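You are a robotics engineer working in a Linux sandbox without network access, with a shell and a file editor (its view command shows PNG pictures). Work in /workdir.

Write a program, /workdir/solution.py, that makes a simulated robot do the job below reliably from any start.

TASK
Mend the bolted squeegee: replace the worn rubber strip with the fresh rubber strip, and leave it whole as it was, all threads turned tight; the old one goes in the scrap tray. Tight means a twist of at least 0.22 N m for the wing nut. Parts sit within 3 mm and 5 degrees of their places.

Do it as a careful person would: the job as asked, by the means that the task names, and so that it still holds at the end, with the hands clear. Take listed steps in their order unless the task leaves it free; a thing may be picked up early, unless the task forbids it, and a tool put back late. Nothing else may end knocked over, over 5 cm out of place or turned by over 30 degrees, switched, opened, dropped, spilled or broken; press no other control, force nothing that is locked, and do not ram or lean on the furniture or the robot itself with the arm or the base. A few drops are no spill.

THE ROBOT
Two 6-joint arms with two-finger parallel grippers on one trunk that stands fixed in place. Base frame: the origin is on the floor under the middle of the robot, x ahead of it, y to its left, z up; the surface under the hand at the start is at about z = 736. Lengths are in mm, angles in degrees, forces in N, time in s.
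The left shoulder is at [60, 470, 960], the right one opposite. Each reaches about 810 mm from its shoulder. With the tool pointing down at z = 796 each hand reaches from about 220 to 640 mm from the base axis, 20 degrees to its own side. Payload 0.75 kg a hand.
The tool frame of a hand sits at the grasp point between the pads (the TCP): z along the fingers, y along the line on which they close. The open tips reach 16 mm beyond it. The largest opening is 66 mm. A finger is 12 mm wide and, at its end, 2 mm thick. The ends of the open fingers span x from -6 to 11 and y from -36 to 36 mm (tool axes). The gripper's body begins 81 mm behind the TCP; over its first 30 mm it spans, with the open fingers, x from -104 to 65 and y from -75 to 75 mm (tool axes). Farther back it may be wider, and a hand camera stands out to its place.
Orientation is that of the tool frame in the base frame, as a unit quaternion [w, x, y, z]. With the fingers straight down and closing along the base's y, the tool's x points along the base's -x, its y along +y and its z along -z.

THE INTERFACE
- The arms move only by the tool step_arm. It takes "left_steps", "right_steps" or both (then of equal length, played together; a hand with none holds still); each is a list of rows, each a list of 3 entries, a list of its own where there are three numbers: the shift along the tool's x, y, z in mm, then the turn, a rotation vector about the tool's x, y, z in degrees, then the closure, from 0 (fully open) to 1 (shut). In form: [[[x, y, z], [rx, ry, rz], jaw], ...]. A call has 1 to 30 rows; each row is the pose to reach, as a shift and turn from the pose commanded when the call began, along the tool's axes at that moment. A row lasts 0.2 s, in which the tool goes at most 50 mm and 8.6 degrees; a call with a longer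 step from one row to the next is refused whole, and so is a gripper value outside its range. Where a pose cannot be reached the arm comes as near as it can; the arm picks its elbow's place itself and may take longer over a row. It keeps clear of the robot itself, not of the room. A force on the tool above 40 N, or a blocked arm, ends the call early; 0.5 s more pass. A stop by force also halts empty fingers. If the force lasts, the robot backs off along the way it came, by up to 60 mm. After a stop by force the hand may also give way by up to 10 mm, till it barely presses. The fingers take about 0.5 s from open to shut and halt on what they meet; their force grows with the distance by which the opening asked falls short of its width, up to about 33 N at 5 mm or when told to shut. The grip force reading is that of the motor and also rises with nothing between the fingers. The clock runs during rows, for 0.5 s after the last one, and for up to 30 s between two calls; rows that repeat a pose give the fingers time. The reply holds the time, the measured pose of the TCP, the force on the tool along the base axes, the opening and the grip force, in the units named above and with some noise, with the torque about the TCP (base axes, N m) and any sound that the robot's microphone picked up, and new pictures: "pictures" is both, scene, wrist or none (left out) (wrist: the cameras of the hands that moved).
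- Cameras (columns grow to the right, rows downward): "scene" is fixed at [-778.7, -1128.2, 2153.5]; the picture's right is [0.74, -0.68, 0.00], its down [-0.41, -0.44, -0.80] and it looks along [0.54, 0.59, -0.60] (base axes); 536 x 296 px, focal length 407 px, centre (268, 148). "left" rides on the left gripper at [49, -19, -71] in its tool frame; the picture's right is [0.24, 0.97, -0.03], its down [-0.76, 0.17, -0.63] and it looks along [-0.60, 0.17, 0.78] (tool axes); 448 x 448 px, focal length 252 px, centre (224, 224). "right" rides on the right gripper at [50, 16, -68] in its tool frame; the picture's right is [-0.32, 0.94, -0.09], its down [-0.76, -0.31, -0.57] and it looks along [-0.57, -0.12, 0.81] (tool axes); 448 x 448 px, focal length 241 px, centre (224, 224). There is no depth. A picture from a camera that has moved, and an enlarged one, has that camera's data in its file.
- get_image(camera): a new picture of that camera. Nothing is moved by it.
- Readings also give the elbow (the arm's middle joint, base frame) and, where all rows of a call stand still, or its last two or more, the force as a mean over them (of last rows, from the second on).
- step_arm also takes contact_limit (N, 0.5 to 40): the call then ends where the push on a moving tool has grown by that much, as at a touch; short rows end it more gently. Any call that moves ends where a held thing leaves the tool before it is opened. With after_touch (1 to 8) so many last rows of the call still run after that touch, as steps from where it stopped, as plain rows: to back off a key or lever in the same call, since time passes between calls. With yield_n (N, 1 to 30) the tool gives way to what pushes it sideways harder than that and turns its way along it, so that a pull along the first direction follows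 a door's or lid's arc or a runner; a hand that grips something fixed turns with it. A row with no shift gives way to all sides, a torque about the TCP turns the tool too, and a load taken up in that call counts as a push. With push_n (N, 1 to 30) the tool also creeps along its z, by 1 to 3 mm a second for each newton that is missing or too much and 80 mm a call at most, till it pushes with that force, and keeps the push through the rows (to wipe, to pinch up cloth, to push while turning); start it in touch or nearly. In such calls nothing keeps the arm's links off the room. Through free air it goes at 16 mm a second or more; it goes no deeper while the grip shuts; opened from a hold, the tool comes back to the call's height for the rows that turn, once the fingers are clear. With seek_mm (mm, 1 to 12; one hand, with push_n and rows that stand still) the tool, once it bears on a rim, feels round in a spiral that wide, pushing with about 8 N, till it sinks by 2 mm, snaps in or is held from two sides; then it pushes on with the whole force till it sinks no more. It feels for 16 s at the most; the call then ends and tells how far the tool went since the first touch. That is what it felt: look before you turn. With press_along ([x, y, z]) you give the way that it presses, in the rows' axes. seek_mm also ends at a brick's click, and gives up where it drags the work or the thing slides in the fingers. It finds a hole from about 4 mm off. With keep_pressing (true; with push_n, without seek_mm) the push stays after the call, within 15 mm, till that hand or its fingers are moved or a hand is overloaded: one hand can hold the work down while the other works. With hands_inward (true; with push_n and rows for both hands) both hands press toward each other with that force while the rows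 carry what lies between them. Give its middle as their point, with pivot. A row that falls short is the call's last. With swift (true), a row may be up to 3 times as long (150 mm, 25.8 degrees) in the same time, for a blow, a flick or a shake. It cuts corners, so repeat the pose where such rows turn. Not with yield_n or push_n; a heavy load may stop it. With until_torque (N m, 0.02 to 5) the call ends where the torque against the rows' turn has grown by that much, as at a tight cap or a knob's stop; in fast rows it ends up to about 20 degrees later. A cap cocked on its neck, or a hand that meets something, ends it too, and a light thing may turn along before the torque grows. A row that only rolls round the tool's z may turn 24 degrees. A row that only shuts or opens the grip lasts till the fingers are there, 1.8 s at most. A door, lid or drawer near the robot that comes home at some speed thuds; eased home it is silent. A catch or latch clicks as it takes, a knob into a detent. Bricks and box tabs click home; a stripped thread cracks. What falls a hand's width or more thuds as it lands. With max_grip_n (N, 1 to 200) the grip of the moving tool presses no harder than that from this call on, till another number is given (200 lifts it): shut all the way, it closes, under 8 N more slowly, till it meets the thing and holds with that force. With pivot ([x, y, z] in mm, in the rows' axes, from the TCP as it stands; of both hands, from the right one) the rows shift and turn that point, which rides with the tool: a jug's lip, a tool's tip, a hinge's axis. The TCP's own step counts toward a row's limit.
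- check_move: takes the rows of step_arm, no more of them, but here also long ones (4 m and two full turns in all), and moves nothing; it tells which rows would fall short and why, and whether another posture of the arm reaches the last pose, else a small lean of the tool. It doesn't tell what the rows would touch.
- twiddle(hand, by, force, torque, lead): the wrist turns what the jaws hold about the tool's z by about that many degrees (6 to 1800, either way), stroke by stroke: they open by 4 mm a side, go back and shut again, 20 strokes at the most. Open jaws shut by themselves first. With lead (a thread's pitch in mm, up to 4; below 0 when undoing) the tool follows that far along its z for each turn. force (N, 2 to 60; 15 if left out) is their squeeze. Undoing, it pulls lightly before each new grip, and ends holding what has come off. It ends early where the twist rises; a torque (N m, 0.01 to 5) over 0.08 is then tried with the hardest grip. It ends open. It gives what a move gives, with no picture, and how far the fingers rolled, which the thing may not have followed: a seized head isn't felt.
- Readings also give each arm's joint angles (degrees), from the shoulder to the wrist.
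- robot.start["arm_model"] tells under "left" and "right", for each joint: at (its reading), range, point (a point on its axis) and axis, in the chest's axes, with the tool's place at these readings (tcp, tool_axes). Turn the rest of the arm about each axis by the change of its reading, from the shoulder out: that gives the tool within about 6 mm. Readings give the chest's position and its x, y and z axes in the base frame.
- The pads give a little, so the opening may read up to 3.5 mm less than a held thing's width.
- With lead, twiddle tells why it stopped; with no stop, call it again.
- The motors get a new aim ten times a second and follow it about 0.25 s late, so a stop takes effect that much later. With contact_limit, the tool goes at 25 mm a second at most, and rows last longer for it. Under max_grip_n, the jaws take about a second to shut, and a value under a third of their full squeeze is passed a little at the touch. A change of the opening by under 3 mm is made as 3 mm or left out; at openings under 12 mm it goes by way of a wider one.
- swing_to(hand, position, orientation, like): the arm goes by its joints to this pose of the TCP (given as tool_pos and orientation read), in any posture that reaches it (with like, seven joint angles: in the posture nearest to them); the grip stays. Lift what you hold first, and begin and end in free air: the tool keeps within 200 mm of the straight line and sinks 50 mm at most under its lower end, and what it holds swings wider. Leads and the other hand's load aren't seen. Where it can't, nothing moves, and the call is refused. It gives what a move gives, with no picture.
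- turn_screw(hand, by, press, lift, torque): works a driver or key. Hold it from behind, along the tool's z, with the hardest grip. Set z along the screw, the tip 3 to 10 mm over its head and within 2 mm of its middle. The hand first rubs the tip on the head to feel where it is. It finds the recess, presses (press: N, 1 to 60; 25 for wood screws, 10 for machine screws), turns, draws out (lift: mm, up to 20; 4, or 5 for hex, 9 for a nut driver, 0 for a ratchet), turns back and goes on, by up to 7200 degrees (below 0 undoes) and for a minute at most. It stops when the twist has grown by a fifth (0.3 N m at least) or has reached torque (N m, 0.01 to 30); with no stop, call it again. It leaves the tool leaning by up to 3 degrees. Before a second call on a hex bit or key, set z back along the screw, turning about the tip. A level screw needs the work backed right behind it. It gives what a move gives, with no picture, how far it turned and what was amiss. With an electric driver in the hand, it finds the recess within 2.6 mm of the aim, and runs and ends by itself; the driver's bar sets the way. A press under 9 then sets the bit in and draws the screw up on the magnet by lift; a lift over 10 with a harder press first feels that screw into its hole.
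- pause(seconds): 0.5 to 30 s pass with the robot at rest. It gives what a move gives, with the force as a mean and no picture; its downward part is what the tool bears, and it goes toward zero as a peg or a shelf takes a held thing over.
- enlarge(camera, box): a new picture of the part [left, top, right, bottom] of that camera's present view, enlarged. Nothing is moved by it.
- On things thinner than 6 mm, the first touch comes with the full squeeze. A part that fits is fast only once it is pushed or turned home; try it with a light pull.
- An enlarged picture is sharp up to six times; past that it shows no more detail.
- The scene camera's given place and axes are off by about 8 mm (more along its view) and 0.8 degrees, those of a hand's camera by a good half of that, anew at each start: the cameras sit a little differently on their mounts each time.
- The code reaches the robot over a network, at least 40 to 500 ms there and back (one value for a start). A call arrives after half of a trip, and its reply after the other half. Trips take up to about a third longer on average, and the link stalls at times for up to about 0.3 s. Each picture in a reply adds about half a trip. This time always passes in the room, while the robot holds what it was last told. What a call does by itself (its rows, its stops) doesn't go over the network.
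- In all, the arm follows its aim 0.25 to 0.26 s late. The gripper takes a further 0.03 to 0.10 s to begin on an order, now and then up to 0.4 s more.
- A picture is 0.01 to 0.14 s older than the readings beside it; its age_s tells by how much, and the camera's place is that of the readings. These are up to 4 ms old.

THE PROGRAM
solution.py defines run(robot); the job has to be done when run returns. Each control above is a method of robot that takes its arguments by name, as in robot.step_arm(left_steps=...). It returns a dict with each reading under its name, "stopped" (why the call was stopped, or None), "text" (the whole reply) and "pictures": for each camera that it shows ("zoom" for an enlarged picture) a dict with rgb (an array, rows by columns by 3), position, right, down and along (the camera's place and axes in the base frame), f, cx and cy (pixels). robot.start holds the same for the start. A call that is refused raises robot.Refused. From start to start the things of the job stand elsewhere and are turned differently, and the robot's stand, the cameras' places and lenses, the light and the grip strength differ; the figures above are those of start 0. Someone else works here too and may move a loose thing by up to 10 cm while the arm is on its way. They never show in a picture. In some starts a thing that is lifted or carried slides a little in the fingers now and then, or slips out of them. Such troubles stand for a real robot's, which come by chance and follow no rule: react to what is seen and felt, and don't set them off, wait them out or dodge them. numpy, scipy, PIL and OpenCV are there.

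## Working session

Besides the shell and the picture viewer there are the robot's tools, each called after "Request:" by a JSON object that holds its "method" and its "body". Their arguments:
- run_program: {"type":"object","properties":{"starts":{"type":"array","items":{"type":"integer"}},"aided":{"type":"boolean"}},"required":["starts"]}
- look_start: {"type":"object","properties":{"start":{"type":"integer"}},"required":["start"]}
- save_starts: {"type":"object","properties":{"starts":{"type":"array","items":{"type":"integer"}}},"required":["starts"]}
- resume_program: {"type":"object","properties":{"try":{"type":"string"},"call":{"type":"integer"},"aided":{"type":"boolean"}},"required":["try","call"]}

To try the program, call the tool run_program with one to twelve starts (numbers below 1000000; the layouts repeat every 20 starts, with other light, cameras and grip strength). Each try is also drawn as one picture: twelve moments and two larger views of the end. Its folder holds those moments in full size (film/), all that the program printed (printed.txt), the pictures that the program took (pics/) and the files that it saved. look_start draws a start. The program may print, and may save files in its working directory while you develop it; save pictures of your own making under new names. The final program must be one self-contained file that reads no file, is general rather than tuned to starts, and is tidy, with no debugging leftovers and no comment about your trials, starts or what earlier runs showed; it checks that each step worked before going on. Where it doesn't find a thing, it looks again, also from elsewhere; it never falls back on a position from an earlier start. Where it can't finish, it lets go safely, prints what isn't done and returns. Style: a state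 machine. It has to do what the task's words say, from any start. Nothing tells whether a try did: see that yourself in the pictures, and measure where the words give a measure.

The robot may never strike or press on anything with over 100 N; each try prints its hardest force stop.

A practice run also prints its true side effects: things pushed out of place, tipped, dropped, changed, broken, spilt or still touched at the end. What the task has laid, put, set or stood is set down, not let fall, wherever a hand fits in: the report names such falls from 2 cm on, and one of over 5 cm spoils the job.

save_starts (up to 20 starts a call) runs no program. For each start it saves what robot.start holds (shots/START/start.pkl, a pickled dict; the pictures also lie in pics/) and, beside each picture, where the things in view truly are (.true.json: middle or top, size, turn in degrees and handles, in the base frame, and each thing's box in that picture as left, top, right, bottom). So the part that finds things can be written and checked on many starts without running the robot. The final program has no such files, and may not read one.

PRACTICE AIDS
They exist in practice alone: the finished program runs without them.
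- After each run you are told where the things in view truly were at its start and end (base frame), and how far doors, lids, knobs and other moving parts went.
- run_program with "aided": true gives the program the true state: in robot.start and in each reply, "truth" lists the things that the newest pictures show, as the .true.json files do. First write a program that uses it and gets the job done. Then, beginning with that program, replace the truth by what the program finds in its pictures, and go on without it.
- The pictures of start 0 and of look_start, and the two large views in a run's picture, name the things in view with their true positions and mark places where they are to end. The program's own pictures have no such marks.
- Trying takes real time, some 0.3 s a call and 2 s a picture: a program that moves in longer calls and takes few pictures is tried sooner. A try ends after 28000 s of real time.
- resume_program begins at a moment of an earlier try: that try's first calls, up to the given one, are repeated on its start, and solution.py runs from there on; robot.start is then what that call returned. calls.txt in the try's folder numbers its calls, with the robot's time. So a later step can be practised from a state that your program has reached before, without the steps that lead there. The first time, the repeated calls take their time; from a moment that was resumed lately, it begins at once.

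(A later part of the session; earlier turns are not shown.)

```bash
cd /workdir; cat src/3_arm.py src/4_scene.py
```

```text
# -------------------------------------------------------------------- arms

JOINTS = [0, 1, 3, 4, 5, 6]                             # the moving joints among the seven readings
STIFFNESS = np.array([4.6, 4.6, 4., 2.4, 2.4, .22])     # N m for each degree that a joint trails
OPEN, TIPS = 66., 16.                                   # widest opening; fingertips beyond the TCP
PAD = np.array([4.5, 0, 13])                            # where a pad bears on a flat part
REACH = 575.                                            # farthest that a wrist works from its shoulder
FRONT = 252.                                            # least x at which an upright tool clears the trunk


class Arm:
    """One arm with its camera. It aims beyond each goal by what friction holds back."""

    def __init__(self, robot, side):
        self.robot, self.side = robot, side
        model, chest = robot.start["arm_model"][side], np.array(robot.start["chest position"])
        self.home, self.limits = np.array(model["at"])[JOINTS], np.array(model["range"])[JOINTS]
        self.points, self.axes = np.array(model["point"])[JOINTS] + chest, unit(np.array(model["axis"])[JOINTS])
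        self.tool_at_home = frame(model["tcp"] + chest, rotvec(np.transpose(model["tool_axes"])))
        self.camera = inv(self.tool_at_home) @ camera_pose(robot.start["pictures"][side])
        self.camera_found = False
        self.wrist_place = apply(inv(self.tool_at_home), self.points[4])
        self.offsets = np.zeros(6)
        self.opening = OPEN
        self.note(robot.start)
        self.rest()

    def forward(self, angles):
        """The tool's pose at these joint angles, and how it changes with each."""
        pose, axes, points = np.eye(4), [], []
        for axis, point, turn in zip(self.axes, self.points, rot(self.axes * (angles - self.home)[:, None])):
            axes.append(pose[:3, :3] @ axis)
            points.append(apply(pose, point))
            pose = pose @ np.vstack([np.c_[turn, point - turn @ point], [0, 0, 0, 1]])
        pose = pose @ self.tool_at_home
        return pose, np.hstack([np.radians(np.cross(axes, pose[:3, 3] - points)), axes]).T

    def solve(self, goal, angles):
        """Joint readings, near the given ones, at which the tool truly stands at the goal."""
        for _ in range(60):
            pose, rates = self.forward(angles + self.offsets)
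            miss = error(pose, goal)
            if abs(miss).max() < 1e-3:
                return angles
            step = np.linalg.solve(rates.T @ rates + 1e-3 * np.eye(6), rates.T @ miss)
            angles = angles + step * min(1, 15 / abs(step).max())
        raise Setback(f"the {self.side} hand cannot reach its goal")

    def path(self, goal, step):
        """Joint angles along the straight way to the goal; the wrist rolls the way its range allows."""
        shift = goal[:3, 3] - self.pose[:3, 3]
        normal = np.cross(self.pose[:3, 2], goal[:3, 2])
        lean = unit(normal) * np.degrees(np.arctan2(norm(normal), self.pose[:3, 2] @ goal[:3, 2]))
        shares = np.linspace(0, 1, int(max(norm(shift) / step, norm(lean) / 6)) + 2)[1:]
        path = [self.angles]
        for share in shares:
            pose = frame(turn=lean * share) @ self.pose
            pose[:3, 3] = self.pose[:3, 3] + shift * share
            path.append(self.solve(pose, path[-1]))
        path = np.array(path)
        roll = heading(inv(pose) @ goal) * np.sign(self.axes[5] @ self.tool_at_home[:3, 2])
        path[1:, 5] += shares * (wrap(path[-1, 5] + roll) - path[-1, 5])
        finer = np.linspace(0, 1, max(len(path), int(abs(path[-1, 5] - path[0, 5]) / 24)))
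        return np.transpose([np.interp(finer, np.r_[0, shares], joint) for joint in path.T])

    def wrist(self, goal):
        """The last joint's angle at the goal. That of the left arm falls as the tool rolls about its z."""
        return self.path(goal, 100)[-1, 5]

    def handier(self, pose, wrist=0.):
        """The pose or its half turn, whichever brings the last joint nearer to the given angle."""
        return min((pose, pose @ spin(180)), key=lambda goal: abs(self.wrist(goal) - wrist))

    def shortfall(self, place):
        """The level shift that brings a place within reach of the upright tool."""
        out = (place - self.points[0]) * (1, 1, 0)
        return unit(out) * min(0, REACH - norm(out)) + (max(0, FRONT - place[0]), 0, 0)

    def in_reach(self, pose):
        """The pose, shifted level as far as the arm needs to reach it."""
        out = apply(pose, self.wrist_place) - self.points[1]
        distance = np.clip(norm(out[:2]), 230, np.sqrt(REACH ** 2 - out[2] ** 2))
        return frame((*(unit(out[:2]) * distance - out[:2]), 0)) @ pose

    def note(self, reply):
        def read(name):
            return np.array(reply[f"{self.side}_{name}"], float)

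        tool = frame(read("tool_pos"), Rotation.from_quat(np.roll(read("orientation"), -1)).as_rotvec(degrees=True))
        angles = read("joint angles")[JOINTS]
        pose, rates = self.forward(angles)
        self.angles = angles + np.linalg.solve(rates.T @ rates + .3 * np.eye(6), rates.T @ error(pose, tool))
        self.gap = float(read("finger_gap"))
        self.correct(self.offsets)

    def correct(self, offsets):
        """Takes the joints to stand this far from their readings."""
        self.offsets = offsets
        self.pose, self.rates = self.forward(self.angles + offsets)

    def lead(self, angles, way):
        """How far the command has to run ahead of joints that move up (1) or down (-1), or rest (0)."""
        stretch = norm(self.forward(angles)[0][:2, 3] - self.points[0, :2]) / 1000 - .24
        rising = np.array([.12, .2 - 1.8 * stretch, .15, .12, .2, .2])
        falling = np.array([-.12, -1.3 - 5.5 * stretch, -.75, -.12, -.2, -.2])
        return (rising + falling) / 2 + way * (rising - falling) / 2

    def rest(self):
        """Commands the arm to where it stands, so that the commanded pose is known again."""
        angles = np.clip(self.angles + self.lead(self.angles, 0), *(self.limits + (1, -1)).T)
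        pose = self.forward(angles)[0]
        try:
            self.note(self.robot.swing_to(
                hand=self.side, position=pose[:3, 3].tolist(), like=np.insert(angles, 2, 0).tolist(),
                orientation=np.roll(Rotation.from_matrix(pose[:3, :3]).as_quat(), 1).tolist()))
            self.command = pose
        except self.robot.Refused:
            self.command = self.forward(self.angles)[0]

    def play(self, rows, **options):
        """One call, of rows given as (pose relative to the commanded one, opening). Tells whether torque ended it."""
        steps = [[pose[:3, 3].round(4).tolist(), rotvec(pose).round(4).tolist(), 1 - opening / OPEN] for pose, opening in rows]
        reply = self.robot.step_arm(**{f"{self.side}_steps": steps}, **options)
        self.note(reply)
        self.command, self.opening = self.command @ rows[-1][0], rows[-1][1]
        stop = reply["stopped"] or next((f"{key}: {reply[key]}" for key in reply if "out of reach" in key), None)
        if stop:
            self.rest()
            if "torque grew" not in stop:
                raise Setback(stop)
        return bool(stop)

    def aim(self, commands, wiggle=0.):
        """Commands these joint angles one after the other. A wiggle of the wrist keeps a part from binding on the studs."""
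        poses = [self.command]
        for angles in [angles + (0, 0, 0, 0, 0, wiggle * (-1) ** k) for k, angles in enumerate(commands[:-1])] + commands[-1:]:
            last = poses[-1]
            change = inv(last) @ self.forward(angles)[0]
            count = int(max(norm(change[:3, 3]) / 48, norm(rotvec(change)) / 8.3)) + 1
            poses += [last @ frame(change[:3, 3] * k / count, rotvec(change) * k / count) for k in range(1, count + 1)]
        for first in range(1, len(poses), 20):
            self.play([(inv(self.command) @ pose, self.opening) for pose in poses[first:first + 20]])

    def move(self, goal, step=25., wiggle=0.):
        """Goes straight to the goal."""
        path = self.path(goal, step)
        ways = np.clip(np.diff(path, axis=0) * (len(path) - 1) / .15, -1, 1)
        commands = [angles + self.lead(angles, way) for angles, way in zip(path[1:], ways)]
        self.aim(commands + commands[-1:], wiggle)

    def rise(self, height, step=10., wiggle=0.):
        self.move(up(height) @ self.pose, step, wiggle)

    def settle(self, goal, across=.4, height=1., lean=1., yaw=.5):
        """Nudges the fewest joints that will do until the tool is this near the goal."""
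        allowed = np.array([across, across, height, lean, lean, yaw])
        boost = np.zeros(6)
        for _ in range(10):
            miss, rates = error(self.pose, goal) / allowed, self.rates / allowed[:, None]
            if max(norm(miss[:2]), *abs(miss[2:])) < 1:
                return
            steps = [np.linalg.lstsq(rates * used, miss, rcond=None)[0] * used for used in product((0, 1), repeat=6)][1:]
            step = min(steps, key=lambda s: norm(miss - rates @ s) ** 2 + norm(.09 * rates[:, s != 0]) ** 2)
            way, wanted = np.sign(step), self.angles + step
            command = wanted + self.lead(self.angles, way) + boost
            self.aim([command + way * .3, command - way * [.12, .25, .25, .15, .2, .2]])
            boost += .5 * abs(way) * np.clip(wanted - self.angles, -.4, .4)

    def grip(self, opening, force=200):
        self.play([(np.eye(4), min(opening, OPEN))] * 3, max_grip_n=force)

    def roll(self, angle, step=23.5, **options):
        parts = int(abs(angle) / 179.99) + 1
        angles = np.linspace(0, angle / parts, int(abs(angle) / parts / step) + 2)[1:]
        return any(self.play([(spin(a), self.opening) for a in angles], **options) for _ in range(parts))

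    def press(self, force):
        """Bears straight down with about this force."""
        give = np.degrees(self.rates[2]) * -force / 1000 / STIFFNESS * [0, 1, 1, 0, 0, 0]
        self.aim([self.angles + self.lead(self.angles, np.sign(give)) + give] * 2)

    def dip(self, goal, depth=3.):
        """Sinks through the goal, from this far above it to as far below.

        The shoulder moves alone, so that friction cannot bend the way.
        """
        shoulder = np.eye(6)[1]
        self.settle(frame(self.rates[:3, 1] / self.rates[2, 1] * depth) @ goal, across=.35, height=.8, yaw=.3)
        turn = (goal[2, 3] - depth - self.pose[2, 3]) / self.rates[2, 1]
        command = self.solve(self.command, self.angles - self.offsets) + self.offsets
        command[1] = self.angles[1] + self.lead(self.angles, np.sign(turn))[1]
        self.aim([command + shoulder * turn * share for share in np.linspace(0, 1, 8)], 1.)

    def look(self):
        picture = self.robot.get_image(camera=self.side)["pictures"][self.side]
        return View(picture, self.pose @ self.camera, [(finger_shape(self.gap), self.pose)])

    def zoom(self, view, point, half):
        centre = np.clip(view.pixel(apply(inv(view.eye), point)), half, view.size - half).astype(int)
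        reply = self.robot.enlarge(camera=self.side, box=np.r_[centre - half, centre + half].tolist())
        return View(reply["pictures"]["zoom"], view.eye, view.fingers)

    def find_camera(self):
        """Measures where the camera sits on the hand, from the open fingers' outline."""
        view, shape, spread = self.look(), finger_shape(OPEN, FINGER), (3, 3, 3, .3, .3, .3)
        view.fingers = []
        guesses = [self.pose @ frame((x, y, 0)) for x in (-6, 0, 6) for y in (-5, 5)]
        pose = best_fit([view], shape, guesses, spread, (), (25, 14, 8, 4, 3))[0]
        pose[:3, :3] = self.pose[:3, :3]
        views = [view] + [self.zoom(view, apply(pose, (2, y, 4)), 56) for y in (-36, 36)]
        pose, share = fit(views, shape, pose, spread, (), (12, 6, 4, 3))
        if share > .5:
            self.camera, self.camera_found = inv(pose) @ view.eye, True


# ------------------------------------------------------------------- scene

TABLE_HEIGHT = 736.                      # until it has been measured

# How far a guess may be off (along and about the thing's axes), and how far edges are sought (pixels).
SEARCHED = (25, 25, 30, 4, 4, 6), (14, 9, 6, 4, 3)
FALLEN = (6, 6, 6, 10, 10, 10), (12, 9, 6, 4, 3, 3)
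ROUGH = (15, 15, 12, 2, 2, 6), (30, 20, 12, 7, 4, 3)
NEAR = (3, 3, 2, .5, .5, 3), (16, 10, 6, 4, 3)
SPUN = (1.5, 1.5, 1.5, .5, .5, 12), (9, 6, 4, 3)
HELD = (2, 2, 2, 3, 3, 3), (10, 6, 4, 3)


class Thing:
    """Something that lies loose, or rides on a carrier: another thing or a hand.

    sure is the share of its outline that has to show. bulk stands for it while other things are looked at.
    """

    def __init__(self, name, shape, sure, bulk=None):
        self.name, self.shape, self.sure, self.bulk = name, shape, sure, bulk
        self.carrier = self.local = None
        self.lost = False

    @property
    def pose(self):
        return self.local if self.carrier is None else self.carrier.pose @ self.local

    @property
    def known(self):
        return self.local is not None and getattr(self.carrier, "known", True)

    def put(self, pose):
        self.local = pose if self.carrier is None else inv(self.carrier.pose) @ pose

    def attach(self, carrier):
        pose = self.pose
        self.carrier = carrier
        self.put(pose)


class Part(Thing):
    """A part of the squeegee: its seat there, its spot on the board, and where the fingertips take it."""

    def __init__(self, name, shape, sure, seat, spot, hold, yaw, width, bulk=None):
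        super().__init__(name, shape, sure, bulk)
        self.seat, self.spot, self.hold = np.array([seat, spot, hold], float)
        self.yaw, self.width = yaw, width
        self.thread, self.tries = 0., 0
        self.tight = self.astray = False


class Scene:
    """Where the things are, as far as the cameras have shown it."""

    def __init__(self):
        def strip(name, stuff, droop, x):
            shape = strip_shape(stuff, self.bend_at, (droop, droop))
            return Part(name, shape, .55, (0, 0, STRIP_SEAT), (x, 0, REST_TOP), (-12, 0, 2), 90, 48)

        self.scale, self.table, self.bend_at = 1., TABLE_HEIGHT, BENDS[0]
        self.handle = Thing("squeegee", handle_shape(), .55)
        self.board = Thing("parts board", board_shape(), .4)
        self.tray = Thing("scrap tray", tray_shape(TRAY_TOP), .45, tray_shape(TRAY_FLOOR))
        self.worn, self.fresh = strip("worn strip", WORN, FLAT, 127), strip("fresh strip", FRESH, RESTING, -93)
        self.bar = Part("clamp bar", bar_shape(), .45, (0, 0, BAR_SEAT), (-30, 0, REST_TOP), (0, 0, 2.2), 90, 24)
        self.nuts = [Part("wing nut", nut_shape(), .45, (0, y, NUT_SEAT), (70, 1.15 * y, BOARD_TOP), (0, 0, 8.5), 0,
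                          WING_SPAN, nut_room()) for y in STUDS]
        self.strips = [self.worn, self.fresh]
        self.parts = [*self.strips, self.bar, *self.nuts]
        self.things = [self.handle, self.board, self.tray, *self.parts]
        for part in (self.worn, self.bar, *self.nuts):
            self.seat(part)

    def resize(self, factor):
        self.scale *= factor
        for thing in (self.handle, self.board, *self.parts):
            thing.shape = moved(thing.shape, scale=factor)
            thing.bulk = thing.bulk and moved(thing.bulk, scale=factor)
        for part in self.parts:
            part.seat, part.spot, part.hold, part.width = (size * factor for size in (part.seat, part.spot, part.hold, part.width))
            if part.carrier is self.handle:
                self.seat(part)

    def bend(self, part, droop):
        """Lets a strip's ends droop, but for one whose bend is between the fingers."""
        if part in self.strips:
            taken_at = apply(inv(part.local), PAD)[1] / self.scale if isinstance(part.carrier, Arm) else 0
            droops = [droop * (taken_at * side < self.bend_at - 7) for side in (-1, 1)]
            part.shape = moved(strip_shape(part.shape[0].stuff, self.bend_at, droops), scale=self.scale)

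    def find_bend(self, part, view):
        """Sees where a strip bends as it hangs in the hand."""
        def share(bend_at):
            self.bend_at = bend_at
            self.bend(part, HANGING)
            return fit([view], part.shape, part.pose, HELD[0], self.others(part), HELD[1])[1]

        self.bend_at = max(BENDS, key=share)
        self.bend(part, HANGING)

    def droops(self, part, view):
        """How far each end of a held strip is bent down."""
        def share(droop, side):
            solids = moved(strip_shape(part.shape[0].stuff, self.bend_at, (droop, droop)), scale=self.scale)
            for solid in solids:
                solid.traced = solid.middle[1] * side > 10
            return fit([view], solids, part.pose, (1, .7, .7, .3, 3, 2), self.others(part), (5, 4, 3))[1]

        return [max(range(-15, 31, 3), key=lambda droop: share(droop, side) - abs(droop) / 500) for side in (-1, 1)]

    def find_length(self, sights):
        """Sees how long the tray is for its width, and gives its sights anew."""
        def refit(length):
            self.tray.shape = tray_shape(TRAY_TOP, length)
            return [fit([view], self.tray.shape, pose, ROUGH[0]) for _, _, view, pose in sights]

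        length = max(np.arange(220, 266, 2.5), key=lambda length: sum(share for _, share in refit(length)))
        return [(*sight[:3], pose) for sight, (pose, _) in zip(sights, refit(length))]

    def seat(self, part):
        part.carrier, part.local = self.handle, frame(part.seat + (0, 0, part.thread))
        self.bend(part, FLAT)

    def whole(self, thing):
        """The thing's shape together with all that rides on it."""
        return thing.shape + [solid for part in self.parts if part.carrier is thing
                              for solid in moved(part.bulk or part.shape, part.local)]

    def others(self, thing):
        return [(other.bulk or other.shape, other.pose) for other in self.things
                if other.known and not other.lost and thing not in (other, other.carrier)]

    def locate(self, thing, view, guesses, doubt, margin=0.):
        """Updates the thing's pose if the view shows it near one of the guesses; gives how well it does, or 0."""
        pose, share = best_fit([view], self.whole(thing), guesses, doubt[0], self.others(thing), doubt[1])
        if share < thing.sure + margin:
            return 0.
        thing.put(pose)
        return share

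    def track(self, thing, view):
        """Finds the thing about where it was."""
        if isinstance(thing.carrier, Arm):
            return self.track_held(thing, view)
        if self.handle in (thing, thing.carrier):
            return self.track_handle(view, thing.pose) and (thing not in self.nuts or self.track_nut(thing, view))
        if thing in self.parts and thing.astray:
            return self.locate(thing, view, [thing.pose], FALLEN)
        if thing in self.nuts:
            return self.track_nut(thing, view)
        if thing in self.parts:
            return self.locate(thing, view, [level(thing.pose)], NEAR)
        return self.track_roughly(thing, view, level(thing.pose))

    def track_roughly(self, thing, view, guess):
        shifted = [frame(view.eye[:3, :2] @ shift) @ guess for shift in product((0, -16, 16), repeat=2)]
        return self.locate(thing, view, shifted[:1], ROUGH, .2) or self.locate(thing, view, shifted, ROUGH)

    def track_handle(self, view, pivot):
        """The squeegee can turn about the part that is worked on."""
        turned = [level(pivot) @ spin(angle) @ inv(level(pivot)) @ level(self.handle.pose) for angle in sorted(range(-42, 43, 7), key=abs)]
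        return self.locate(self.handle, view, turned[:1], NEAR, .17) or self.locate(self.handle, view, turned, NEAR)

    def stands(self, view, pivot):
        """Whether the squeegee still stands flat on the table, rather than lifted, dragged or tipped over its back edge."""
        before, edge = level(self.handle.pose), frame((76 * self.scale, 0, 0))
        tipped = [before @ edge @ frame(turn=(0, angle, 0)) @ inv(edge) for angle in (4, 8, 12)]
        pose, share = best_fit([view], self.whole(self.handle), tipped, HELD[0], self.others(self.handle), HELD[1])
        flat = self.track_handle(view, pivot) > (max(share - .1, 0) if tilt(pose) > 2.5 else 0)
        shift = error(before, self.handle.pose)
        if flat and abs(shift[2]) < 2.7 and norm(shift[:2]) < 15:
            return True
        self.handle.put(before)
        return False

    def track_held(self, part, view):
        """A part can slide along the pads and turn between them."""
        slides = [part.carrier.pose @ frame((x, 0, TIPS), (0, turn, 0)) @ up(-TIPS) @ part.local
                  for turn, x in product((0, -15, 15), (0, -6, 6, -12, 12))]
        return self.locate(part, view, slides[:5], HELD, .72 - part.sure) or self.locate(part, view, slides, FALLEN)

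    def track_nut(self, nut, view):
        share = self.locate(nut, view, [level(nut.pose) @ spin(angle) for angle in range(-80, 81, 20)], SPUN)
        if share and nut.carrier is self.handle:
            aside = frame((*(nut.local[:2, 3] - nut.seat[:2]), 0))
            self.handle.local, nut.local = self.handle.local @ aside, inv(aside) @ nut.local
        return share

    def search(self, thing, view, place, span):
        """Finds the thing anywhere within span of a place."""
        ground = frame((*place, self.table + (BOARD_TOP if thing in self.parts else 0)))
        postures = [ground]
        if thing in self.nuts:
            postures += [ground @ frame((0, 0, HUB_WIDTH / 2), (0, 90, 0)) @ spin(roll) for roll in (-18, 18)]
        guesses = [guess for pose in postures for guess in view.search(self.whole(thing), pose, self.others(thing), span, span / 70)]
        if thing is self.board:
            guesses.append(level(self.fresh.pose) @ frame(-self.fresh.spot))
        fallen = thing in self.parts and thing.astray
        if not self.locate(thing, view, guesses, FALLEN if fallen else SEARCHED, .15):
            return 0.
        middle = frame(thing.shape[0].middle)
        return self.locate(thing, view, [thing.pose, thing.pose @ middle @ spin(180) @ inv(middle)], HELD)


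def calibrate(arm, sights):
    """Joint offsets and a size factor that make all sights of each standing thing agree, and what is left over.

    A sight is (thing, joint readings, view, the thing's pose by that view).
    """
    things = list(dict.fromkeys(sight[0] for sight in sights))

    def pose_of(thing, unknowns):
        x, y, z, yaw = unknowns[7:].reshape(-1, 4)[things.index(thing)]
        return level(thing.pose) @ frame((x, y, z), (0, 0, yaw))

    def misses(unknowns):
        found = []
        for thing, angles, view, pose in sights:
            seen = inv(view.eye) @ pose
            seen[:3, 3] *= 1 + unknowns[6] / 100
            miss = error(arm.forward(angles + unknowns[:6])[0] @ arm.camera @ seen, pose_of(thing, unknowns))
            found.append(miss / (.5, .5, .5, .3, .3, .25))
        return np.r_[unknowns[:7] / (.3, .5, .7, 1, 1.2, 3, 8), np.ravel(found)]

    result = least_squares(misses, np.zeros(7 + 4 * len(things)), loss="soft_l1")
    return result.x[:6], 1 + result.x[6] / 100, {thing: pose_of(thing, result.x) for thing in things}, result.fun[7:].std()
```

```bash
cd /workdir; cat src/5_job.py
```

```text
# --------------------------------------------------------------------- job

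CRUISE = 100.         # height of a travelling TCP over the table
ASIDE = -36.          # shift along the squeegee's x at which a held part leaves it in view
STEADY, HOLD_DOWN = 4., 8.       # N that keep the squeegee from turning with a nut
SNUG, TIGHT = .06, .32           # N m; the latter with a margin over the .22 asked for
WING_SLACK = 33.      # turn from square at which fingers on a nut's hub meet a wing
BINDING = 16.         # droop of a strip's end that is caught on its stud
SETBACKS = 30

HANDLE_STATIONS = ((10, 0, 150), 0), ((0, -60, 100), 0), ((0, -30, 100), -70), ((0, 60, 100), -70), ((0, 60, 100), 20)
STRIP_STATIONS = ((0, 0, 110), 0), ((-12, 40, 70), -80)
TRAY_STATIONS = ((-40, 0, 170), 0), ((-40, 0, 100), 0), ((0, 60, 120), -80), ((0, -60, 120), 80), ((0, -30, 90), 90)


class Job:
    """The state machine. Each state is a method that does one step, checks it and returns the next state."""

    def __init__(self, robot):
        self.left, self.right = Arm(robot, "left"), Arm(robot, "right")
        self.scene = Scene()
        self.part = self.anchor = None
        self.setbacks = 0

    # ---- looking

    def observe(self, thing, arm):
        """Looks at a thing, and once more, closer, if it doesn't show."""
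        view = arm.look()
        if not self.scene.track(thing, view) and not self.scene.track(thing, arm.zoom(view, thing.pose[:3, 3], 160)):
            thing.lost = True
            raise Setback(f"the {thing.name} is not where it was")
        return view

    def sights(self, arm, thing, stations):
        """Finds a thing, and looks at it from stations over it, each given as a place and a yaw."""
        self.find(thing, arm)
        for place, yaw in stations:
            ahead = frame(thing.pose[:3, 3], (0, 0, wrap(heading(thing.pose), 180)))
            arm.move(arm.in_reach(over(ahead, place, yaw)))
            if not arm.camera_found:
                arm.find_camera()
            view = arm.look()
            if not self.scene.track_roughly(thing, view, thing.pose):
                raise Setback(f"the {thing.name} is not where it was")
            yield thing, arm.angles, view, thing.pose

    def true_up(self, arm, sights, tolerance):
        """Corrects the arm's posture by the sights, and gives the size of the things in them, as a factor."""
        offsets, factor, poses, left_over = calibrate(arm, sights)
        if not arm.camera_found or left_over > tolerance * (1 + self.setbacks / 6):
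            raise Setback(f"the views of the {arm.side} camera do not agree")
        arm.correct(offsets)
        for thing, pose in poses.items():
            thing.put(pose)
        return factor

    def find(self, thing, arm, near=None):
        """Looks for a thing from one place after another, beginning near a given thing or where it was last."""
        scene, side = self.scene, np.sign(arm.points[0, 1])
        height = 120 if thing in scene.nuts else 240
        first = thing.pose[:2, 3] if thing.known else near.pose[:2, 3] if near else np.array([400, 180 * side])
        shifts = sorted(product(np.arange(-240, 241, height), repeat=2), key=lambda shift: norm(shift) - .1 * side * shift[1])
        for (x, y), yaw in product(shifts, (0, 60 * side)):
            place = first + (.7 * x, y)
            if 150 < place[0] < 620 and -150 < side * place[1] < 720:
                self.travel(arm, arm.in_reach(over(up(scene.table), (np.clip(place[0], 270, 480), place[1], height), yaw, 20)))
                if scene.search(thing, arm.look(), place, 1.15 * height):
                    thing.lost = False
                    return
        raise Setback(f"the {thing.name} is nowhere to be seen")

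    def find_again(self, thing):
        """Finds a lost thing: on the studs if it was there, or else wherever it has got to."""
        scene, arm = self.scene, self.arm_for(thing)
        if thing.carrier is scene.handle:
            self.find(scene.handle, arm)
            for yaw in (0, -60, 60):
                self.travel(arm, arm.in_reach(over(np.eye(4), thing.pose[:3, 3] + (0, 0, 60), yaw)))
                if scene.track(thing, arm.look()):
                    thing.lost = False
                    return
        if thing in scene.parts:
            thing.attach(None)
            thing.astray = True
            scene.bend(thing, RESTING / 2)
        self.find(thing, arm, scene.fresh if thing is scene.board else None)
        if thing in scene.parts and self.on_studs(thing):
            thing.attach(scene.handle)
            thing.astray = False

    def on_studs(self, part):
        local = inv(self.scene.handle.pose) @ part.pose
        square = part in self.scene.nuts or abs(wrap(heading(local), 180)) < 3
        return square and tilt(local) < 12 and norm(local[:2, 3] - part.seat[:2]) < 3 and local[2, 3] < part.seat[2] + 9

    # ---- moving and holding

    def arm_for(self, thing):
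        scene = self.scene
        far = thing is scene.worn and thing.carrier is not scene.handle and thing.pose[1, 3] < 0
        return self.right if far or thing is scene.tray else self.left

    def held(self, arm):
        return next((part for part in self.scene.parts if part.carrier is arm), None)

    def shortfall(self, thing):
        """The shift that a thing needs for the hand to work on it."""
        scene = self.scene
        places = [(-48, 0, 0)] + [nut.seat for nut in scene.nuts] if thing is scene.handle else [thing.hold]
        return max(map(self.arm_for(thing).shortfall, apply(thing.pose, places)), key=norm)

    def travel(self, arm, goal):
        """Goes up, across and down to the goal."""
        cruise = self.scene.table + CRUISE
        if norm(error(arm.pose, goal)[:2]) > 12:
            if arm.pose[2, 3] < cruise - 10:
                arm.rise(cruise - arm.pose[2, 3], 15)
            if goal[2, 3] < cruise - 10:
                arm.move(up(cruise - goal[2, 3]) @ goal)
        arm.move(goal, 25 if goal[2, 3] > cruise - 10 else 12)

    def withdraw(self, arm):
        self.travel(arm, over(up(self.scene.table), (300, .9 * arm.points[0, 1], 250)))

    def grasp(self, part):
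        """The tool's pose for taking a part."""
        return over(part.pose if part.astray else level(part.pose), part.hold + (0, 0, TIPS), part.yaw)

    def straddle(self, arm, thing, goal, opening):
        """Brings the open fingers round a thing, looking on the way. goal() is the tool's pose by the latest look."""
        arm.opening = min(opening, OPEN)
        self.travel(arm, up(30) @ goal())
        self.observe(thing, arm)
        arm.move(up(20) @ goal(), 8)
        arm.move(goal(), 6)
        self.observe(thing, arm)
        arm.settle(goal(), across=.7, yaw=1.)

    @staticmethod
    def close(arm, width):
        arm.grip(0)
        if not -6 < arm.gap - width < 2.5:
            raise Setback(f"the fingers shut on {arm.gap:.0f} mm, not on {width:.0f} mm")

    def tool_for(self, pose):
        """Where the tool stands when the held part has this pose."""
        return pose @ inv(self.part.local)

    def lift_off(self):
        """Lifts the gripped part off the studs. Where it binds, it goes back down a little and tries again."""
        scene, arm, part, handle = self.scene, self.left, self.part, self.scene.handle
        start, before, strip = arm.pose, level(handle.pose), part in scene.strips
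        step, wiggle = (.3, 4) if strip else (1, 1.5) if part is scene.bar else (2, 0)
        on_stud = before[2, 3] + STUD_TOP * scene.scale - part.pose[2, 3]
        clear = on_stud + (15 if strip else 6)
        part.attach(arm)
        scene.bend(part, HANGING)
        # A strip that is held by its bend leans, so that the drooping end does not bind on its stud.
        tip = part.pose @ frame((0, 100 * scene.scale, 0))
        leaning = tip @ frame(turn=(-3.5 * np.sign(part.hold[1]), 0, 0)) @ inv(tip) @ start
        height, retries = 0., 3 * strip
        while retries >= 0:
            height = min(height + 6, clear) if strip else clear
            arm.move(up(height) @ leaning, step, wiggle)
            view = arm.look()
            free = scene.stands(view, part.pose) and not (strip and max(scene.droops(part, view)) > BINDING)
            if free and strip and height == clear:
                # The strip hides most of the squeegee, so the last look is from aside.
                arm.move(frame(ASIDE * before[:3, 0]) @ arm.pose, 5)
                free = scene.stands(arm.look(), handle.pose)
                if not free:
                    arm.move(up(height) @ leaning, 5)
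            if not free:
                height, retries = max(min(height - 9, on_stud - 9), 0), retries - 1
                arm.move(up(height) @ leaning, 1, wiggle / 2)
            elif height == clear:
                return
        arm.move(start, 1, wiggle / 2)
        handle.put(before)
        scene.seat(part)
        part.lost = True
        raise Setback(f"the {part.name} binds on the studs")

    def work_in(self):
        """Bears on the held part and rocks it, so that it finds the studs."""
        self.left.press(STEADY)
        for angle in (2, -4, 4, -2):
            self.left.roll(angle)

    def lower(self, goal):
        """Lowers the held part down the studs in short steps, till it is at the goal, sticks, or shifts in the fingers."""
        arm, gap, stalls = self.left, self.left.gap, 0
        while arm.pose[2, 3] > goal[2, 3] + 2 and stalls < 2 and abs(arm.gap - gap) < 1:
            height = arm.pose[2, 3] - goal[2, 3]
            arm.move(up(max(height - 3.5, 0)) @ goal, .5, 2.)
            if arm.pose[2, 3] - goal[2, 3] > height - .7:
                stalls += 1
                self.work_in()

    def is_on(self, height):
        """Whether the held part is seen to be on the studs, no higher than this."""
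        scene, arm, part = self.scene, self.left, self.part
        view, droops = arm.look(), [0]
        if part in scene.strips:
            droops = scene.droops(part, view)
            scene.bend(part, np.mean(droops))
        if not scene.track(part, view):
            return False
        scene.track(scene.handle, view)
        return (inv(scene.handle.pose) @ part.pose)[2, 3] < height and tilt(part.pose) < 12 and min(droops) > -7

    # ---- turning nuts

    def face_nut(self, way):
        """Straddles the nut with room for a half turn: way is 1 to screw on, -1 to undo. Gives the wrist's angle."""
        arm, nut = self.left, self.part
        square = arm.handier(self.grasp(nut) @ spin(heading(nut.local)), 90 * way)
        wrist = way * np.clip(way * arm.wrist(square) + (0, 35, -35)[self.setbacks % 3], 25, 150)
        facing = square @ spin(arm.wrist(square) - wrist)
        self.straddle(arm, nut, lambda: frame(self.grasp(nut)[:3, 3], rotvec(facing)), nut.width + 12)
        self.anchor = nut.pose[:3, 3]
        return wrist

    def stroke(self, way, wrist):
        """Takes the nut by its wing tips and turns it to half a turn from the given wrist angle. Tells whether it is snug.

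        The squeegee creeps toward the axis of each stroke, so that is set a little toward where it stood.
        """
        arm, nut = self.left, self.part
        homeward = (self.anchor - nut.pose[:3, 3]) * (1, 1, 0)
        grasp = frame(homeward / max(8, norm(homeward))) @ self.grasp(nut)
        phase = heading(inv(arm.pose) @ grasp)
        arm.settle(grasp @ spin(-phase), across=1., height=1.8, lean=1.5, yaw=5.)
        lead_in = way * ((way * phase + 15) % 180 - 15)
        if abs(lead_in) > 3:
            arm.roll(lead_in)
        self.close(arm, nut.width)
        arm.press(STEADY)
        snug = arm.roll(arm.angles[5] - wrist + 180 * way, until_torque=SNUG)
        arm.press(0)
        return snug

    def swing_back(self, wrist):
        """Opens, turns back and gives the nut's height over its seat."""
        arm, nut = self.left, self.part
        arm.grip(nut.width + 12)
        arm.roll(arm.angles[5] - wrist)
        self.observe(nut, arm)
        return nut.local[2, 3] - nut.seat[2]

    def wrench(self, way, force):
        """Twists the straddled nut by its hub and the root of a wing, and holds the squeegee down through it.

        Tells whether the nut withstood the tight twist. That counts only where the fingers kept their place on the hub,
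        since fingertips that rub on the bar add to the twist.
        """
        arm, nut = self.left, self.part
        grasp = arm.handier(self.grasp(nut) @ spin(90 + WING_SLACK * way), 30 * way)
        arm.roll(arm.angles[5] - arm.wrist(grasp))
        arm.settle(grasp @ frame((-2, 0, 1)), across=.8, height=.7, lean=1.5, yaw=3.)
        self.close(arm, HUB_WIDTH * self.scene.scale + 2)
        height = arm.pose[2, 3]
        arm.press(force)
        firm = arm.roll(45 * way, 3, until_torque=TIGHT if way > 0 else 3 * TIGHT)
        sunk = height - arm.pose[2, 3]
        arm.press(0)
        arm.grip(nut.width + 12)
        arm.rise(sunk + 3, 2)
        self.observe(nut, arm)
        return firm and sunk < 2.5

    # ---- states

    def survey(self):
        """Finds the squeegee and the fresh strip, and from several views their size and the left arm's true posture."""
        scene, arm = self.scene, self.left
        self.withdraw(self.right)
        sights = [*self.sights(arm, scene.handle, HANDLE_STATIONS), *self.sights(arm, scene.fresh, STRIP_STATIONS)]
        scene.resize(self.true_up(arm, sights, 1.8))
        scene.table = scene.handle.pose[2, 3]
        scene.board.lost = True
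        return self.choose

    def survey_tray(self):
        """Finds the scrap tray, and from several views of it the right arm's true posture."""
        scene, arm, tray = self.scene, self.right, self.scene.tray
        sights = scene.find_length(list(self.sights(arm, tray, TRAY_STATIONS)))
        tray.shape = moved(tray.shape, scale=self.true_up(arm, sights, 4.))
        self.withdraw(arm)
        return self.choose

    def choose(self):
        """Picks the next step from where the parts are."""
        scene, handle = self.scene, self.scene.handle
        if self.setbacks >= SETBACKS:
            return self.give_up
        for arm, survey in ((self.left, self.survey), (self.right, self.survey_tray)):
            if not arm.offsets.any():
                return survey
        for thing in scene.things:
            if thing.lost and not isinstance(thing.carrier, Arm):
                self.find_again(thing)
                if not self.held(self.right) and self.arm_for(thing) is self.right:
                    self.withdraw(self.right)
        dismantling = scene.worn.carrier is handle
        if dismantling:
            due = next(part for part in (*scene.nuts, scene.bar, scene.worn) if part.carrier is handle)
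        else:
            due = next((part for part in scene.parts if not self.done(part)), None)
        self.part = self.held(self.right) or self.held(self.left) or next((part for part in scene.parts if part.astray), due)
< truncated lines 312-318 >
...r self.part.lost or self.part.astray or norm(self.shortfall(handle)) > 15:
                return self.park
            return self.hand_over if due is scene.worn else self.fit_on
        if self.shortfall(handle).any() or self.shortfall(self.part).any():
            return self.draw_near
        if self.part.carrier is handle and self.part in scene.nuts:
            return self.unscrew if dismantling or self.part.astray else self.screw_on
        return self.pick

    def done(self, part):
        if part is self.scene.worn:
            return part.carrier is self.scene.tray
        return part.carrier is self.scene.handle and (part.tight or part not in self.scene.nuts)

    def draw_near(self):
        """Slides the squeegee or the next part, with the tool leaning toward it, till the upright tool reaches it."""
        scene, handle = self.scene, self.scene.handle
        thing = handle if self.part.carrier is handle or self.shortfall(handle).any() else self.part
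        arm, shift = self.arm_for(thing), self.shortfall(thing)
        if thing is handle:
            end = np.sign(shift @ handle.pose[:3, 1])
            width, grasp = 31.5 * scene.scale, over(np.eye(4), np.multiply((60.2, 55 * end, 32), scene.scale), -90 * end, -15)
        else:
            tips = frame(apply(thing.pose, thing.hold))
            lean = frame(turn=np.cross((0, 0, 1), unit(shift)) * min(1 + norm(shift) / 2, 25))
            width, grasp = thing.width, inv(level(thing.pose)) @ arm.handier(up(-3) @ tips @ lean @ inv(tips) @ self.grasp(thing))
        self.straddle(arm, thing, lambda: level(thing.pose) @ grasp, width + 15)
        # A flat part would roll over in a grip that leans sideways, so it is pushed by one finger.
        sideways = thing in (scene.bar, *scene.strips) and abs(unit(shift) @ arm.pose[:3, 1]) > .55
        arm.grip(width + 3 if sideways else 0)
        thing.lost = True
        slide = frame(unit(shift) * min(norm(shift) + (20 if thing is handle else 6), 45))
        arm.move(slide @ arm.pose, 5)
        thing.put(slide @ thing.pose)
        arm.grip(width + 12)
        arm.rise(40)
        if scene.track(thing, arm.look()):
            thing.lost = False
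        return self.choose

    def unscrew(self):
        """Turns a nut up till it rises no more, and lifts it off."""
        scene, arm, nut = self.scene, self.left, self.part
        nut.astray = nut.tight = False
        rise = PITCH * scene.scale / 2
        wrist = self.face_nut(-1)
        heights = [nut.local[2, 3] - nut.seat[2]]
        for _ in range(28):
            lags = rise * np.arange(len(heights)) - heights
            if self.stroke(-1, wrist):
                self.swing_back(wrist)
                self.wrench(-1, HOLD_DOWN)
                heights = []
            elif len(heights) > 3 and heights[-1] > 3 and lags[-2:].min() - np.median(lags[-9:-3]) > rise:
                nut.thread = np.mean(heights[-2:])
                nut.put(frame(nut.pose[:3, 3] * (0, 0, 1) + arm.pose[:3, 3] * (1, 1, 0), (0, 0, heading(arm.pose))))
                self.lift_off()
                return self.choose
            heights.append(self.swing_back(wrist))
        raise Setback("the wing nut does not come up its stud")

    def pick(self):
        """Takes up a part, with the wrist turned so that it can also set it on the studs."""
        scene, part = self.scene, self.part
        arm = self.arm_for(part)

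        def strain(turn):
            grasp = self.grasp(part) @ spin(turn)
            seated = self.left.in_reach(level(scene.handle.pose) @ frame(part.seat) @ inv(part.pose) @ grasp)
            return max(abs(arm.wrist(grasp)), abs(arm.wrist(seated)) if part in (scene.fresh, scene.bar) else 0)

        if part is scene.worn:
            # A short strip comes off the studs best when held by its bend, a long one by its middle.
            by_bend = part.carrier is scene.handle and scene.scale + (0, .02, -.02)[part.tries % 3] < SHORT
            part.hold[1] = (BENDS[0] - 2.5) * scene.scale * by_bend
        part.tries += 1
        offset = spin(min((0, 180), key=strain)) @ frame((0 if part in scene.nuts else -PAD[0], 0, 0))
        self.straddle(arm, part, lambda: self.grasp(part) @ offset, part.width + 14)
        self.close(arm, part.width)
        if part.carrier is scene.handle:
            self.lift_off()
        else:
            part.attach(arm)
            scene.bend(part, HANGING)
            arm.rise(25, 4)
        part.astray = False
        if part in scene.strips:
            scene.find_bend(part, arm.look())
        self.observe(part, arm)
        return self.choose

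    def park(self):
        """Sets the held part down on its spot on the parts board."""
        scene, arm, part = self.scene, self.left, self.part

        def goal(turn):
            return self.tool_for(level(scene.board.pose) @ frame(part.spot, (0, 0, turn)))

        turn = min((0, 180), key=lambda turn: abs(arm.wrist(goal(turn))))
        self.travel(arm, arm.in_reach(frame(scene.board.pose[:3, 3] + (0, 0, 140), rotvec(goal(turn))) @ frame((30, 0, 0))))
        self.observe(scene.board, arm)
        self.travel(arm, up(25) @ goal(turn))
        scene.track(part, arm.look())
        arm.move(up(10) @ goal(turn), 8)
        arm.move(up(-.5) @ goal(turn), 2)
        part.attach(None)
        part.lost = part.astray = False
        scene.bend(part, RESTING)
        arm.grip(part.width + 10)
        arm.rise(30)
        self.observe(part, arm)
        return self.choose

    def hand_over(self):
        """Holds the worn strip on edge between the arms, where the right hand takes it beside the left."""
        scene, left, right, worn = self.scene, self.left, self.right, self.part
        right.grip(OPEN)
        right.move(over(up(scene.table), (300, -330, 250)))
        place = (350, 0, scene.table + 180)
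        offer = left.handier(frame(place, (90, 0, 0)))
        self.travel(left, frame((0, 120, 0)) @ over(np.eye(4), place, heading(left.pose) + 180))
        left.move(frame((0, 120, 0)) @ offer)
        left.move(offer)
        scene.bend(worn, FLAT)
        self.observe(worn, left)
        taken_at = apply(inv(worn.local), PAD)[1]
        hold = frame((worn.hold[0], taken_at - 28 * np.sign(taken_at), 10 * scene.scale - TIPS), (0, 0, 90))
        hold = inv(worn.pose) @ right.handier(worn.pose @ hold) @ frame((-PAD[0], 0, 0))
        right.move(worn.pose @ hold @ up(-120))
        for distance in (70, 25):
            right.move(worn.pose @ hold @ up(-distance))
            if not scene.track_roughly(worn, right.look(), worn.pose):
                raise Setback("the right hand does not see the worn strip")
        right.move(worn.pose @ hold @ up(-15), 8)
        right.move(worn.pose @ hold, 5)
        right.settle(worn.pose @ hold, 1.2, 1.2, 1.5, 1.5)
        self.close(right, worn.width)
        worn.attach(right)
        left.grip(OPEN)
        left.move(left.pose @ up(-120))
        self.withdraw(left)
        return self.scrap

    def scrap(self):
        """Lays the worn strip in the tray."""
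        scene, arm, worn = self.scene, self.right, self.part
        middle = frame(worn.shape[0].middle)
        upside_down = worn.local[2, 2] > 0

        def goal(turn):
            lying = frame((0, 0, TRAY_FLOOR + 7), (0, 0, turn)) @ frame(turn=(0, 180 * upside_down, 0))
            return self.tool_for(level(scene.tray.pose) @ lying @ inv(middle))

        turn = min((0, 180), key=lambda turn: abs(arm.wrist(arm.in_reach(goal(turn)))))
        # Held crosswise, the strip leaves both ends of the tray in view.
        crosswise = over(level(scene.tray.pose), (0, 0, 130))
        arm.move(arm.handier(arm.in_reach(crosswise), arm.wrist(arm.in_reach(goal(turn))) / 2))
        scene.bend(worn, -HANGING if upside_down else HANGING)
        scene.track(worn, self.observe(scene.tray, arm))
        arm.move(arm.in_reach(up(80) @ goal(turn)))
        arm.move(up(38) @ goal(turn), 8)
        arm.move(goal(turn), 5)
        worn.attach(None)
        worn.put(worn.pose @ middle @ frame(turn=(180 * upside_down, 0, 0)) @ inv(middle))
        worn.lost, worn.astray = False, True
        scene.bend(worn, FLAT)
        arm.grip(worn.width + 7)
        arm.rise(90)
        self.observe(worn, arm)
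        if norm(apply(inv(scene.tray.pose) @ worn.pose, middle[:3, 3]) - (0, 0, TRAY_FLOOR)) > 22:
            raise Setback("the worn strip does not lie in the tray")
        worn.attach(scene.tray)
        worn.astray = False
        self.withdraw(arm)
        return self.choose

    def fit_on(self):
        """Lowers the held part over the studs. A nut is also given its first turn."""
        scene, arm, part = self.scene, self.left, self.part
        nut, turn = part in scene.nuts, 0.
        top, bottom = STUD_TOP * scene.scale, part.seat[2] + part.thread

        def goal(height, aside=0.):
            return self.tool_for(level(scene.handle.pose) @ frame((aside, part.seat[1], height), (0, 0, turn)))

        if nut:
            turn = wrap(150 - 25 * (self.setbacks % 3) - arm.wrist(goal(top)))
        self.travel(arm, goal(top + 18, 0 if nut else ASIDE))
        self.observe(part, arm)
        self.observe(scene.handle, arm)
        if tilt(part.local) < 172:
            part.astray = True
            raise Setback(f"the {part.name} has turned in the fingers")
        arm.move(goal(top + 10), 8)
        for height in (8, 4):
            arm.settle(goal(top + height), across=.6, yaw=.4)
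            scene.track(scene.handle, self.observe(part, arm))
        arm.dip(goal(top))
        if nut:
            self.work_in()
            if part.pose[2, 3] < scene.handle.pose[2, 3] + top - 1.5:
                arm.roll(arm.angles[5] + 140, until_torque=2 * SNUG)
            arm.press(0)
        else:
            self.lower(goal(top - 10))
        if abs(arm.gap - part.width) > 6:
            part.attach(None)
            part.lost = True
            raise Setback(f"the {part.name} has twisted out of the fingers")
        if not self.is_on(top - 2):
            self.lift_off()
            raise Setback(f"the {part.name} does not go onto the studs")
        if not nut:
            self.lower(goal(bottom))
        scene.seat(part)
        arm.grip(part.width + 12)
        arm.rise(40)
        return self.choose if nut else self.press_home

    def press_home(self):
        """Presses the strip or the bar down round each stud, till it is felt to lie flat there."""
        scene, arm, part = self.scene, self.left, self.part
        top = (NUT_SEAT if part is scene.bar else BAR_SEAT) * scene.scale
        arm.grip(14)
        for _ in range(3):
            proud = []
            for nut in sorted(scene.nuts, key=lambda nut: abs(nut.seat[1])):
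                goal = over(level(scene.handle.pose), (0, nut.seat[1], top + TIPS), part.yaw)
                goal = arm.handier(goal, arm.angles[5]) @ frame((-PAD[0], 0, 0))
                arm.move(up(35) @ goal)
                arm.move(up(2) @ goal, 4)
                arm.press(2 * HOLD_DOWN)
                proud.append(arm.pose[2, 3] - goal[2, 3])
                arm.move(up(35) @ goal, 10)
            if max(np.abs(proud)) < 4:
                self.observe(part, arm)
                return self.choose
        part.lost = part.astray = True
        raise Setback(f"the {part.name} does not lie flat on the studs")

    def screw_on(self):
        """Runs a nut down by its wings till it is snug."""
        nut, fall = self.part, PITCH * self.scene.scale / 2
        wrist = self.face_nut(1)
        heights = [nut.local[2, 3] - nut.seat[2]]
        while not self.stroke(1, wrist):
            heights.append(self.swing_back(wrist))
            if len(heights) > 6 and np.mean(heights[-7:-5]) - np.mean(heights[-2:]) < 2 * fall:
                nut.astray = True
                raise Setback("the wing nut does not run down its stud")
        if self.swing_back(wrist) > max(nut.thread - 2.5, 2):
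            nut.astray = True
            raise Setback("the wing nut jams on its stud")
        return self.tighten

    def tighten(self):
        """Tightens the snug nut. Where the squeegee turns along, it is held down harder."""
        handle, force = self.scene.handle, HOLD_DOWN
        for _ in range(5):
            before = handle.pose
            self.part.tight = self.wrench(1, force)
            if self.part.tight:
                return self.choose
            force += 3 if error(handle.pose, before)[5] > 10 else -1
        raise Setback("the wing nut does not get tight")

    def inspect(self):
        """Looks the mended squeegee over, and takes the hand away."""
        scene, arm = self.scene, self.left
        self.travel(arm, arm.in_reach(over(level(scene.handle.pose), (0, 0, 130))))
        self.observe(scene.handle, arm)
        self.withdraw(arm)
        print("Done: the fresh strip is clamped, the wing nuts are tight and the worn strip is in the scrap tray.")

    def recover(self):
        """Notes what the hands still hold, and gets them clear of the work and of each other."""
        for arm in (self.right, self.left):
            part = self.held(arm)
            if part and abs(arm.gap - part.width) > 6:
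                part.lost = True
                if arm.gap < 2.5:
                    part.attach(None)
            if not self.held(arm):
                arm.grip(max(arm.opening, self.scene.worn.width + 8))
            if arm.pose[2, 2] > -.5:
                arm.move(arm.pose @ up(-60))
                self.withdraw(arm)
            elif arm is self.right and not self.held(arm):
                self.withdraw(arm)
            else:
                arm.rise(max(0., self.scene.table + CRUISE - arm.pose[2, 3]))
        return self.choose

    def give_up(self):
        """Sets down what is held, takes the hands away and tells what is not done."""
        for arm, set_down in ((self.right, self.scrap), (self.left, self.park)):
            self.part = self.held(arm)
            with suppress(Setback, arm.robot.Refused):
                if self.part:
                    set_down()
            with suppress(Setback, arm.robot.Refused):
                if self.held(arm):
                    arm.rise(self.scene.table + 65 - arm.pose[2, 3], 5)
            with suppress(Setback, arm.robot.Refused):
                arm.grip(OPEN)
                self.withdraw(arm)
        for part in self.scene.parts:
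            if not self.done(part):
                print(f"Not done: the {part.name} is not", "in the scrap tray." if part is self.scene.worn else "fast in its place.")


def run(robot):
    job = Job(robot)
    state = job.survey
    while state:
        try:
            state = state()
        except (Setback, robot.Refused) as trouble:
            print(f"Setback in {state.__name__}: {trouble}")
            job.setbacks += 1
            state = job.recover if job.setbacks <= SETBACKS else job.give_up
```

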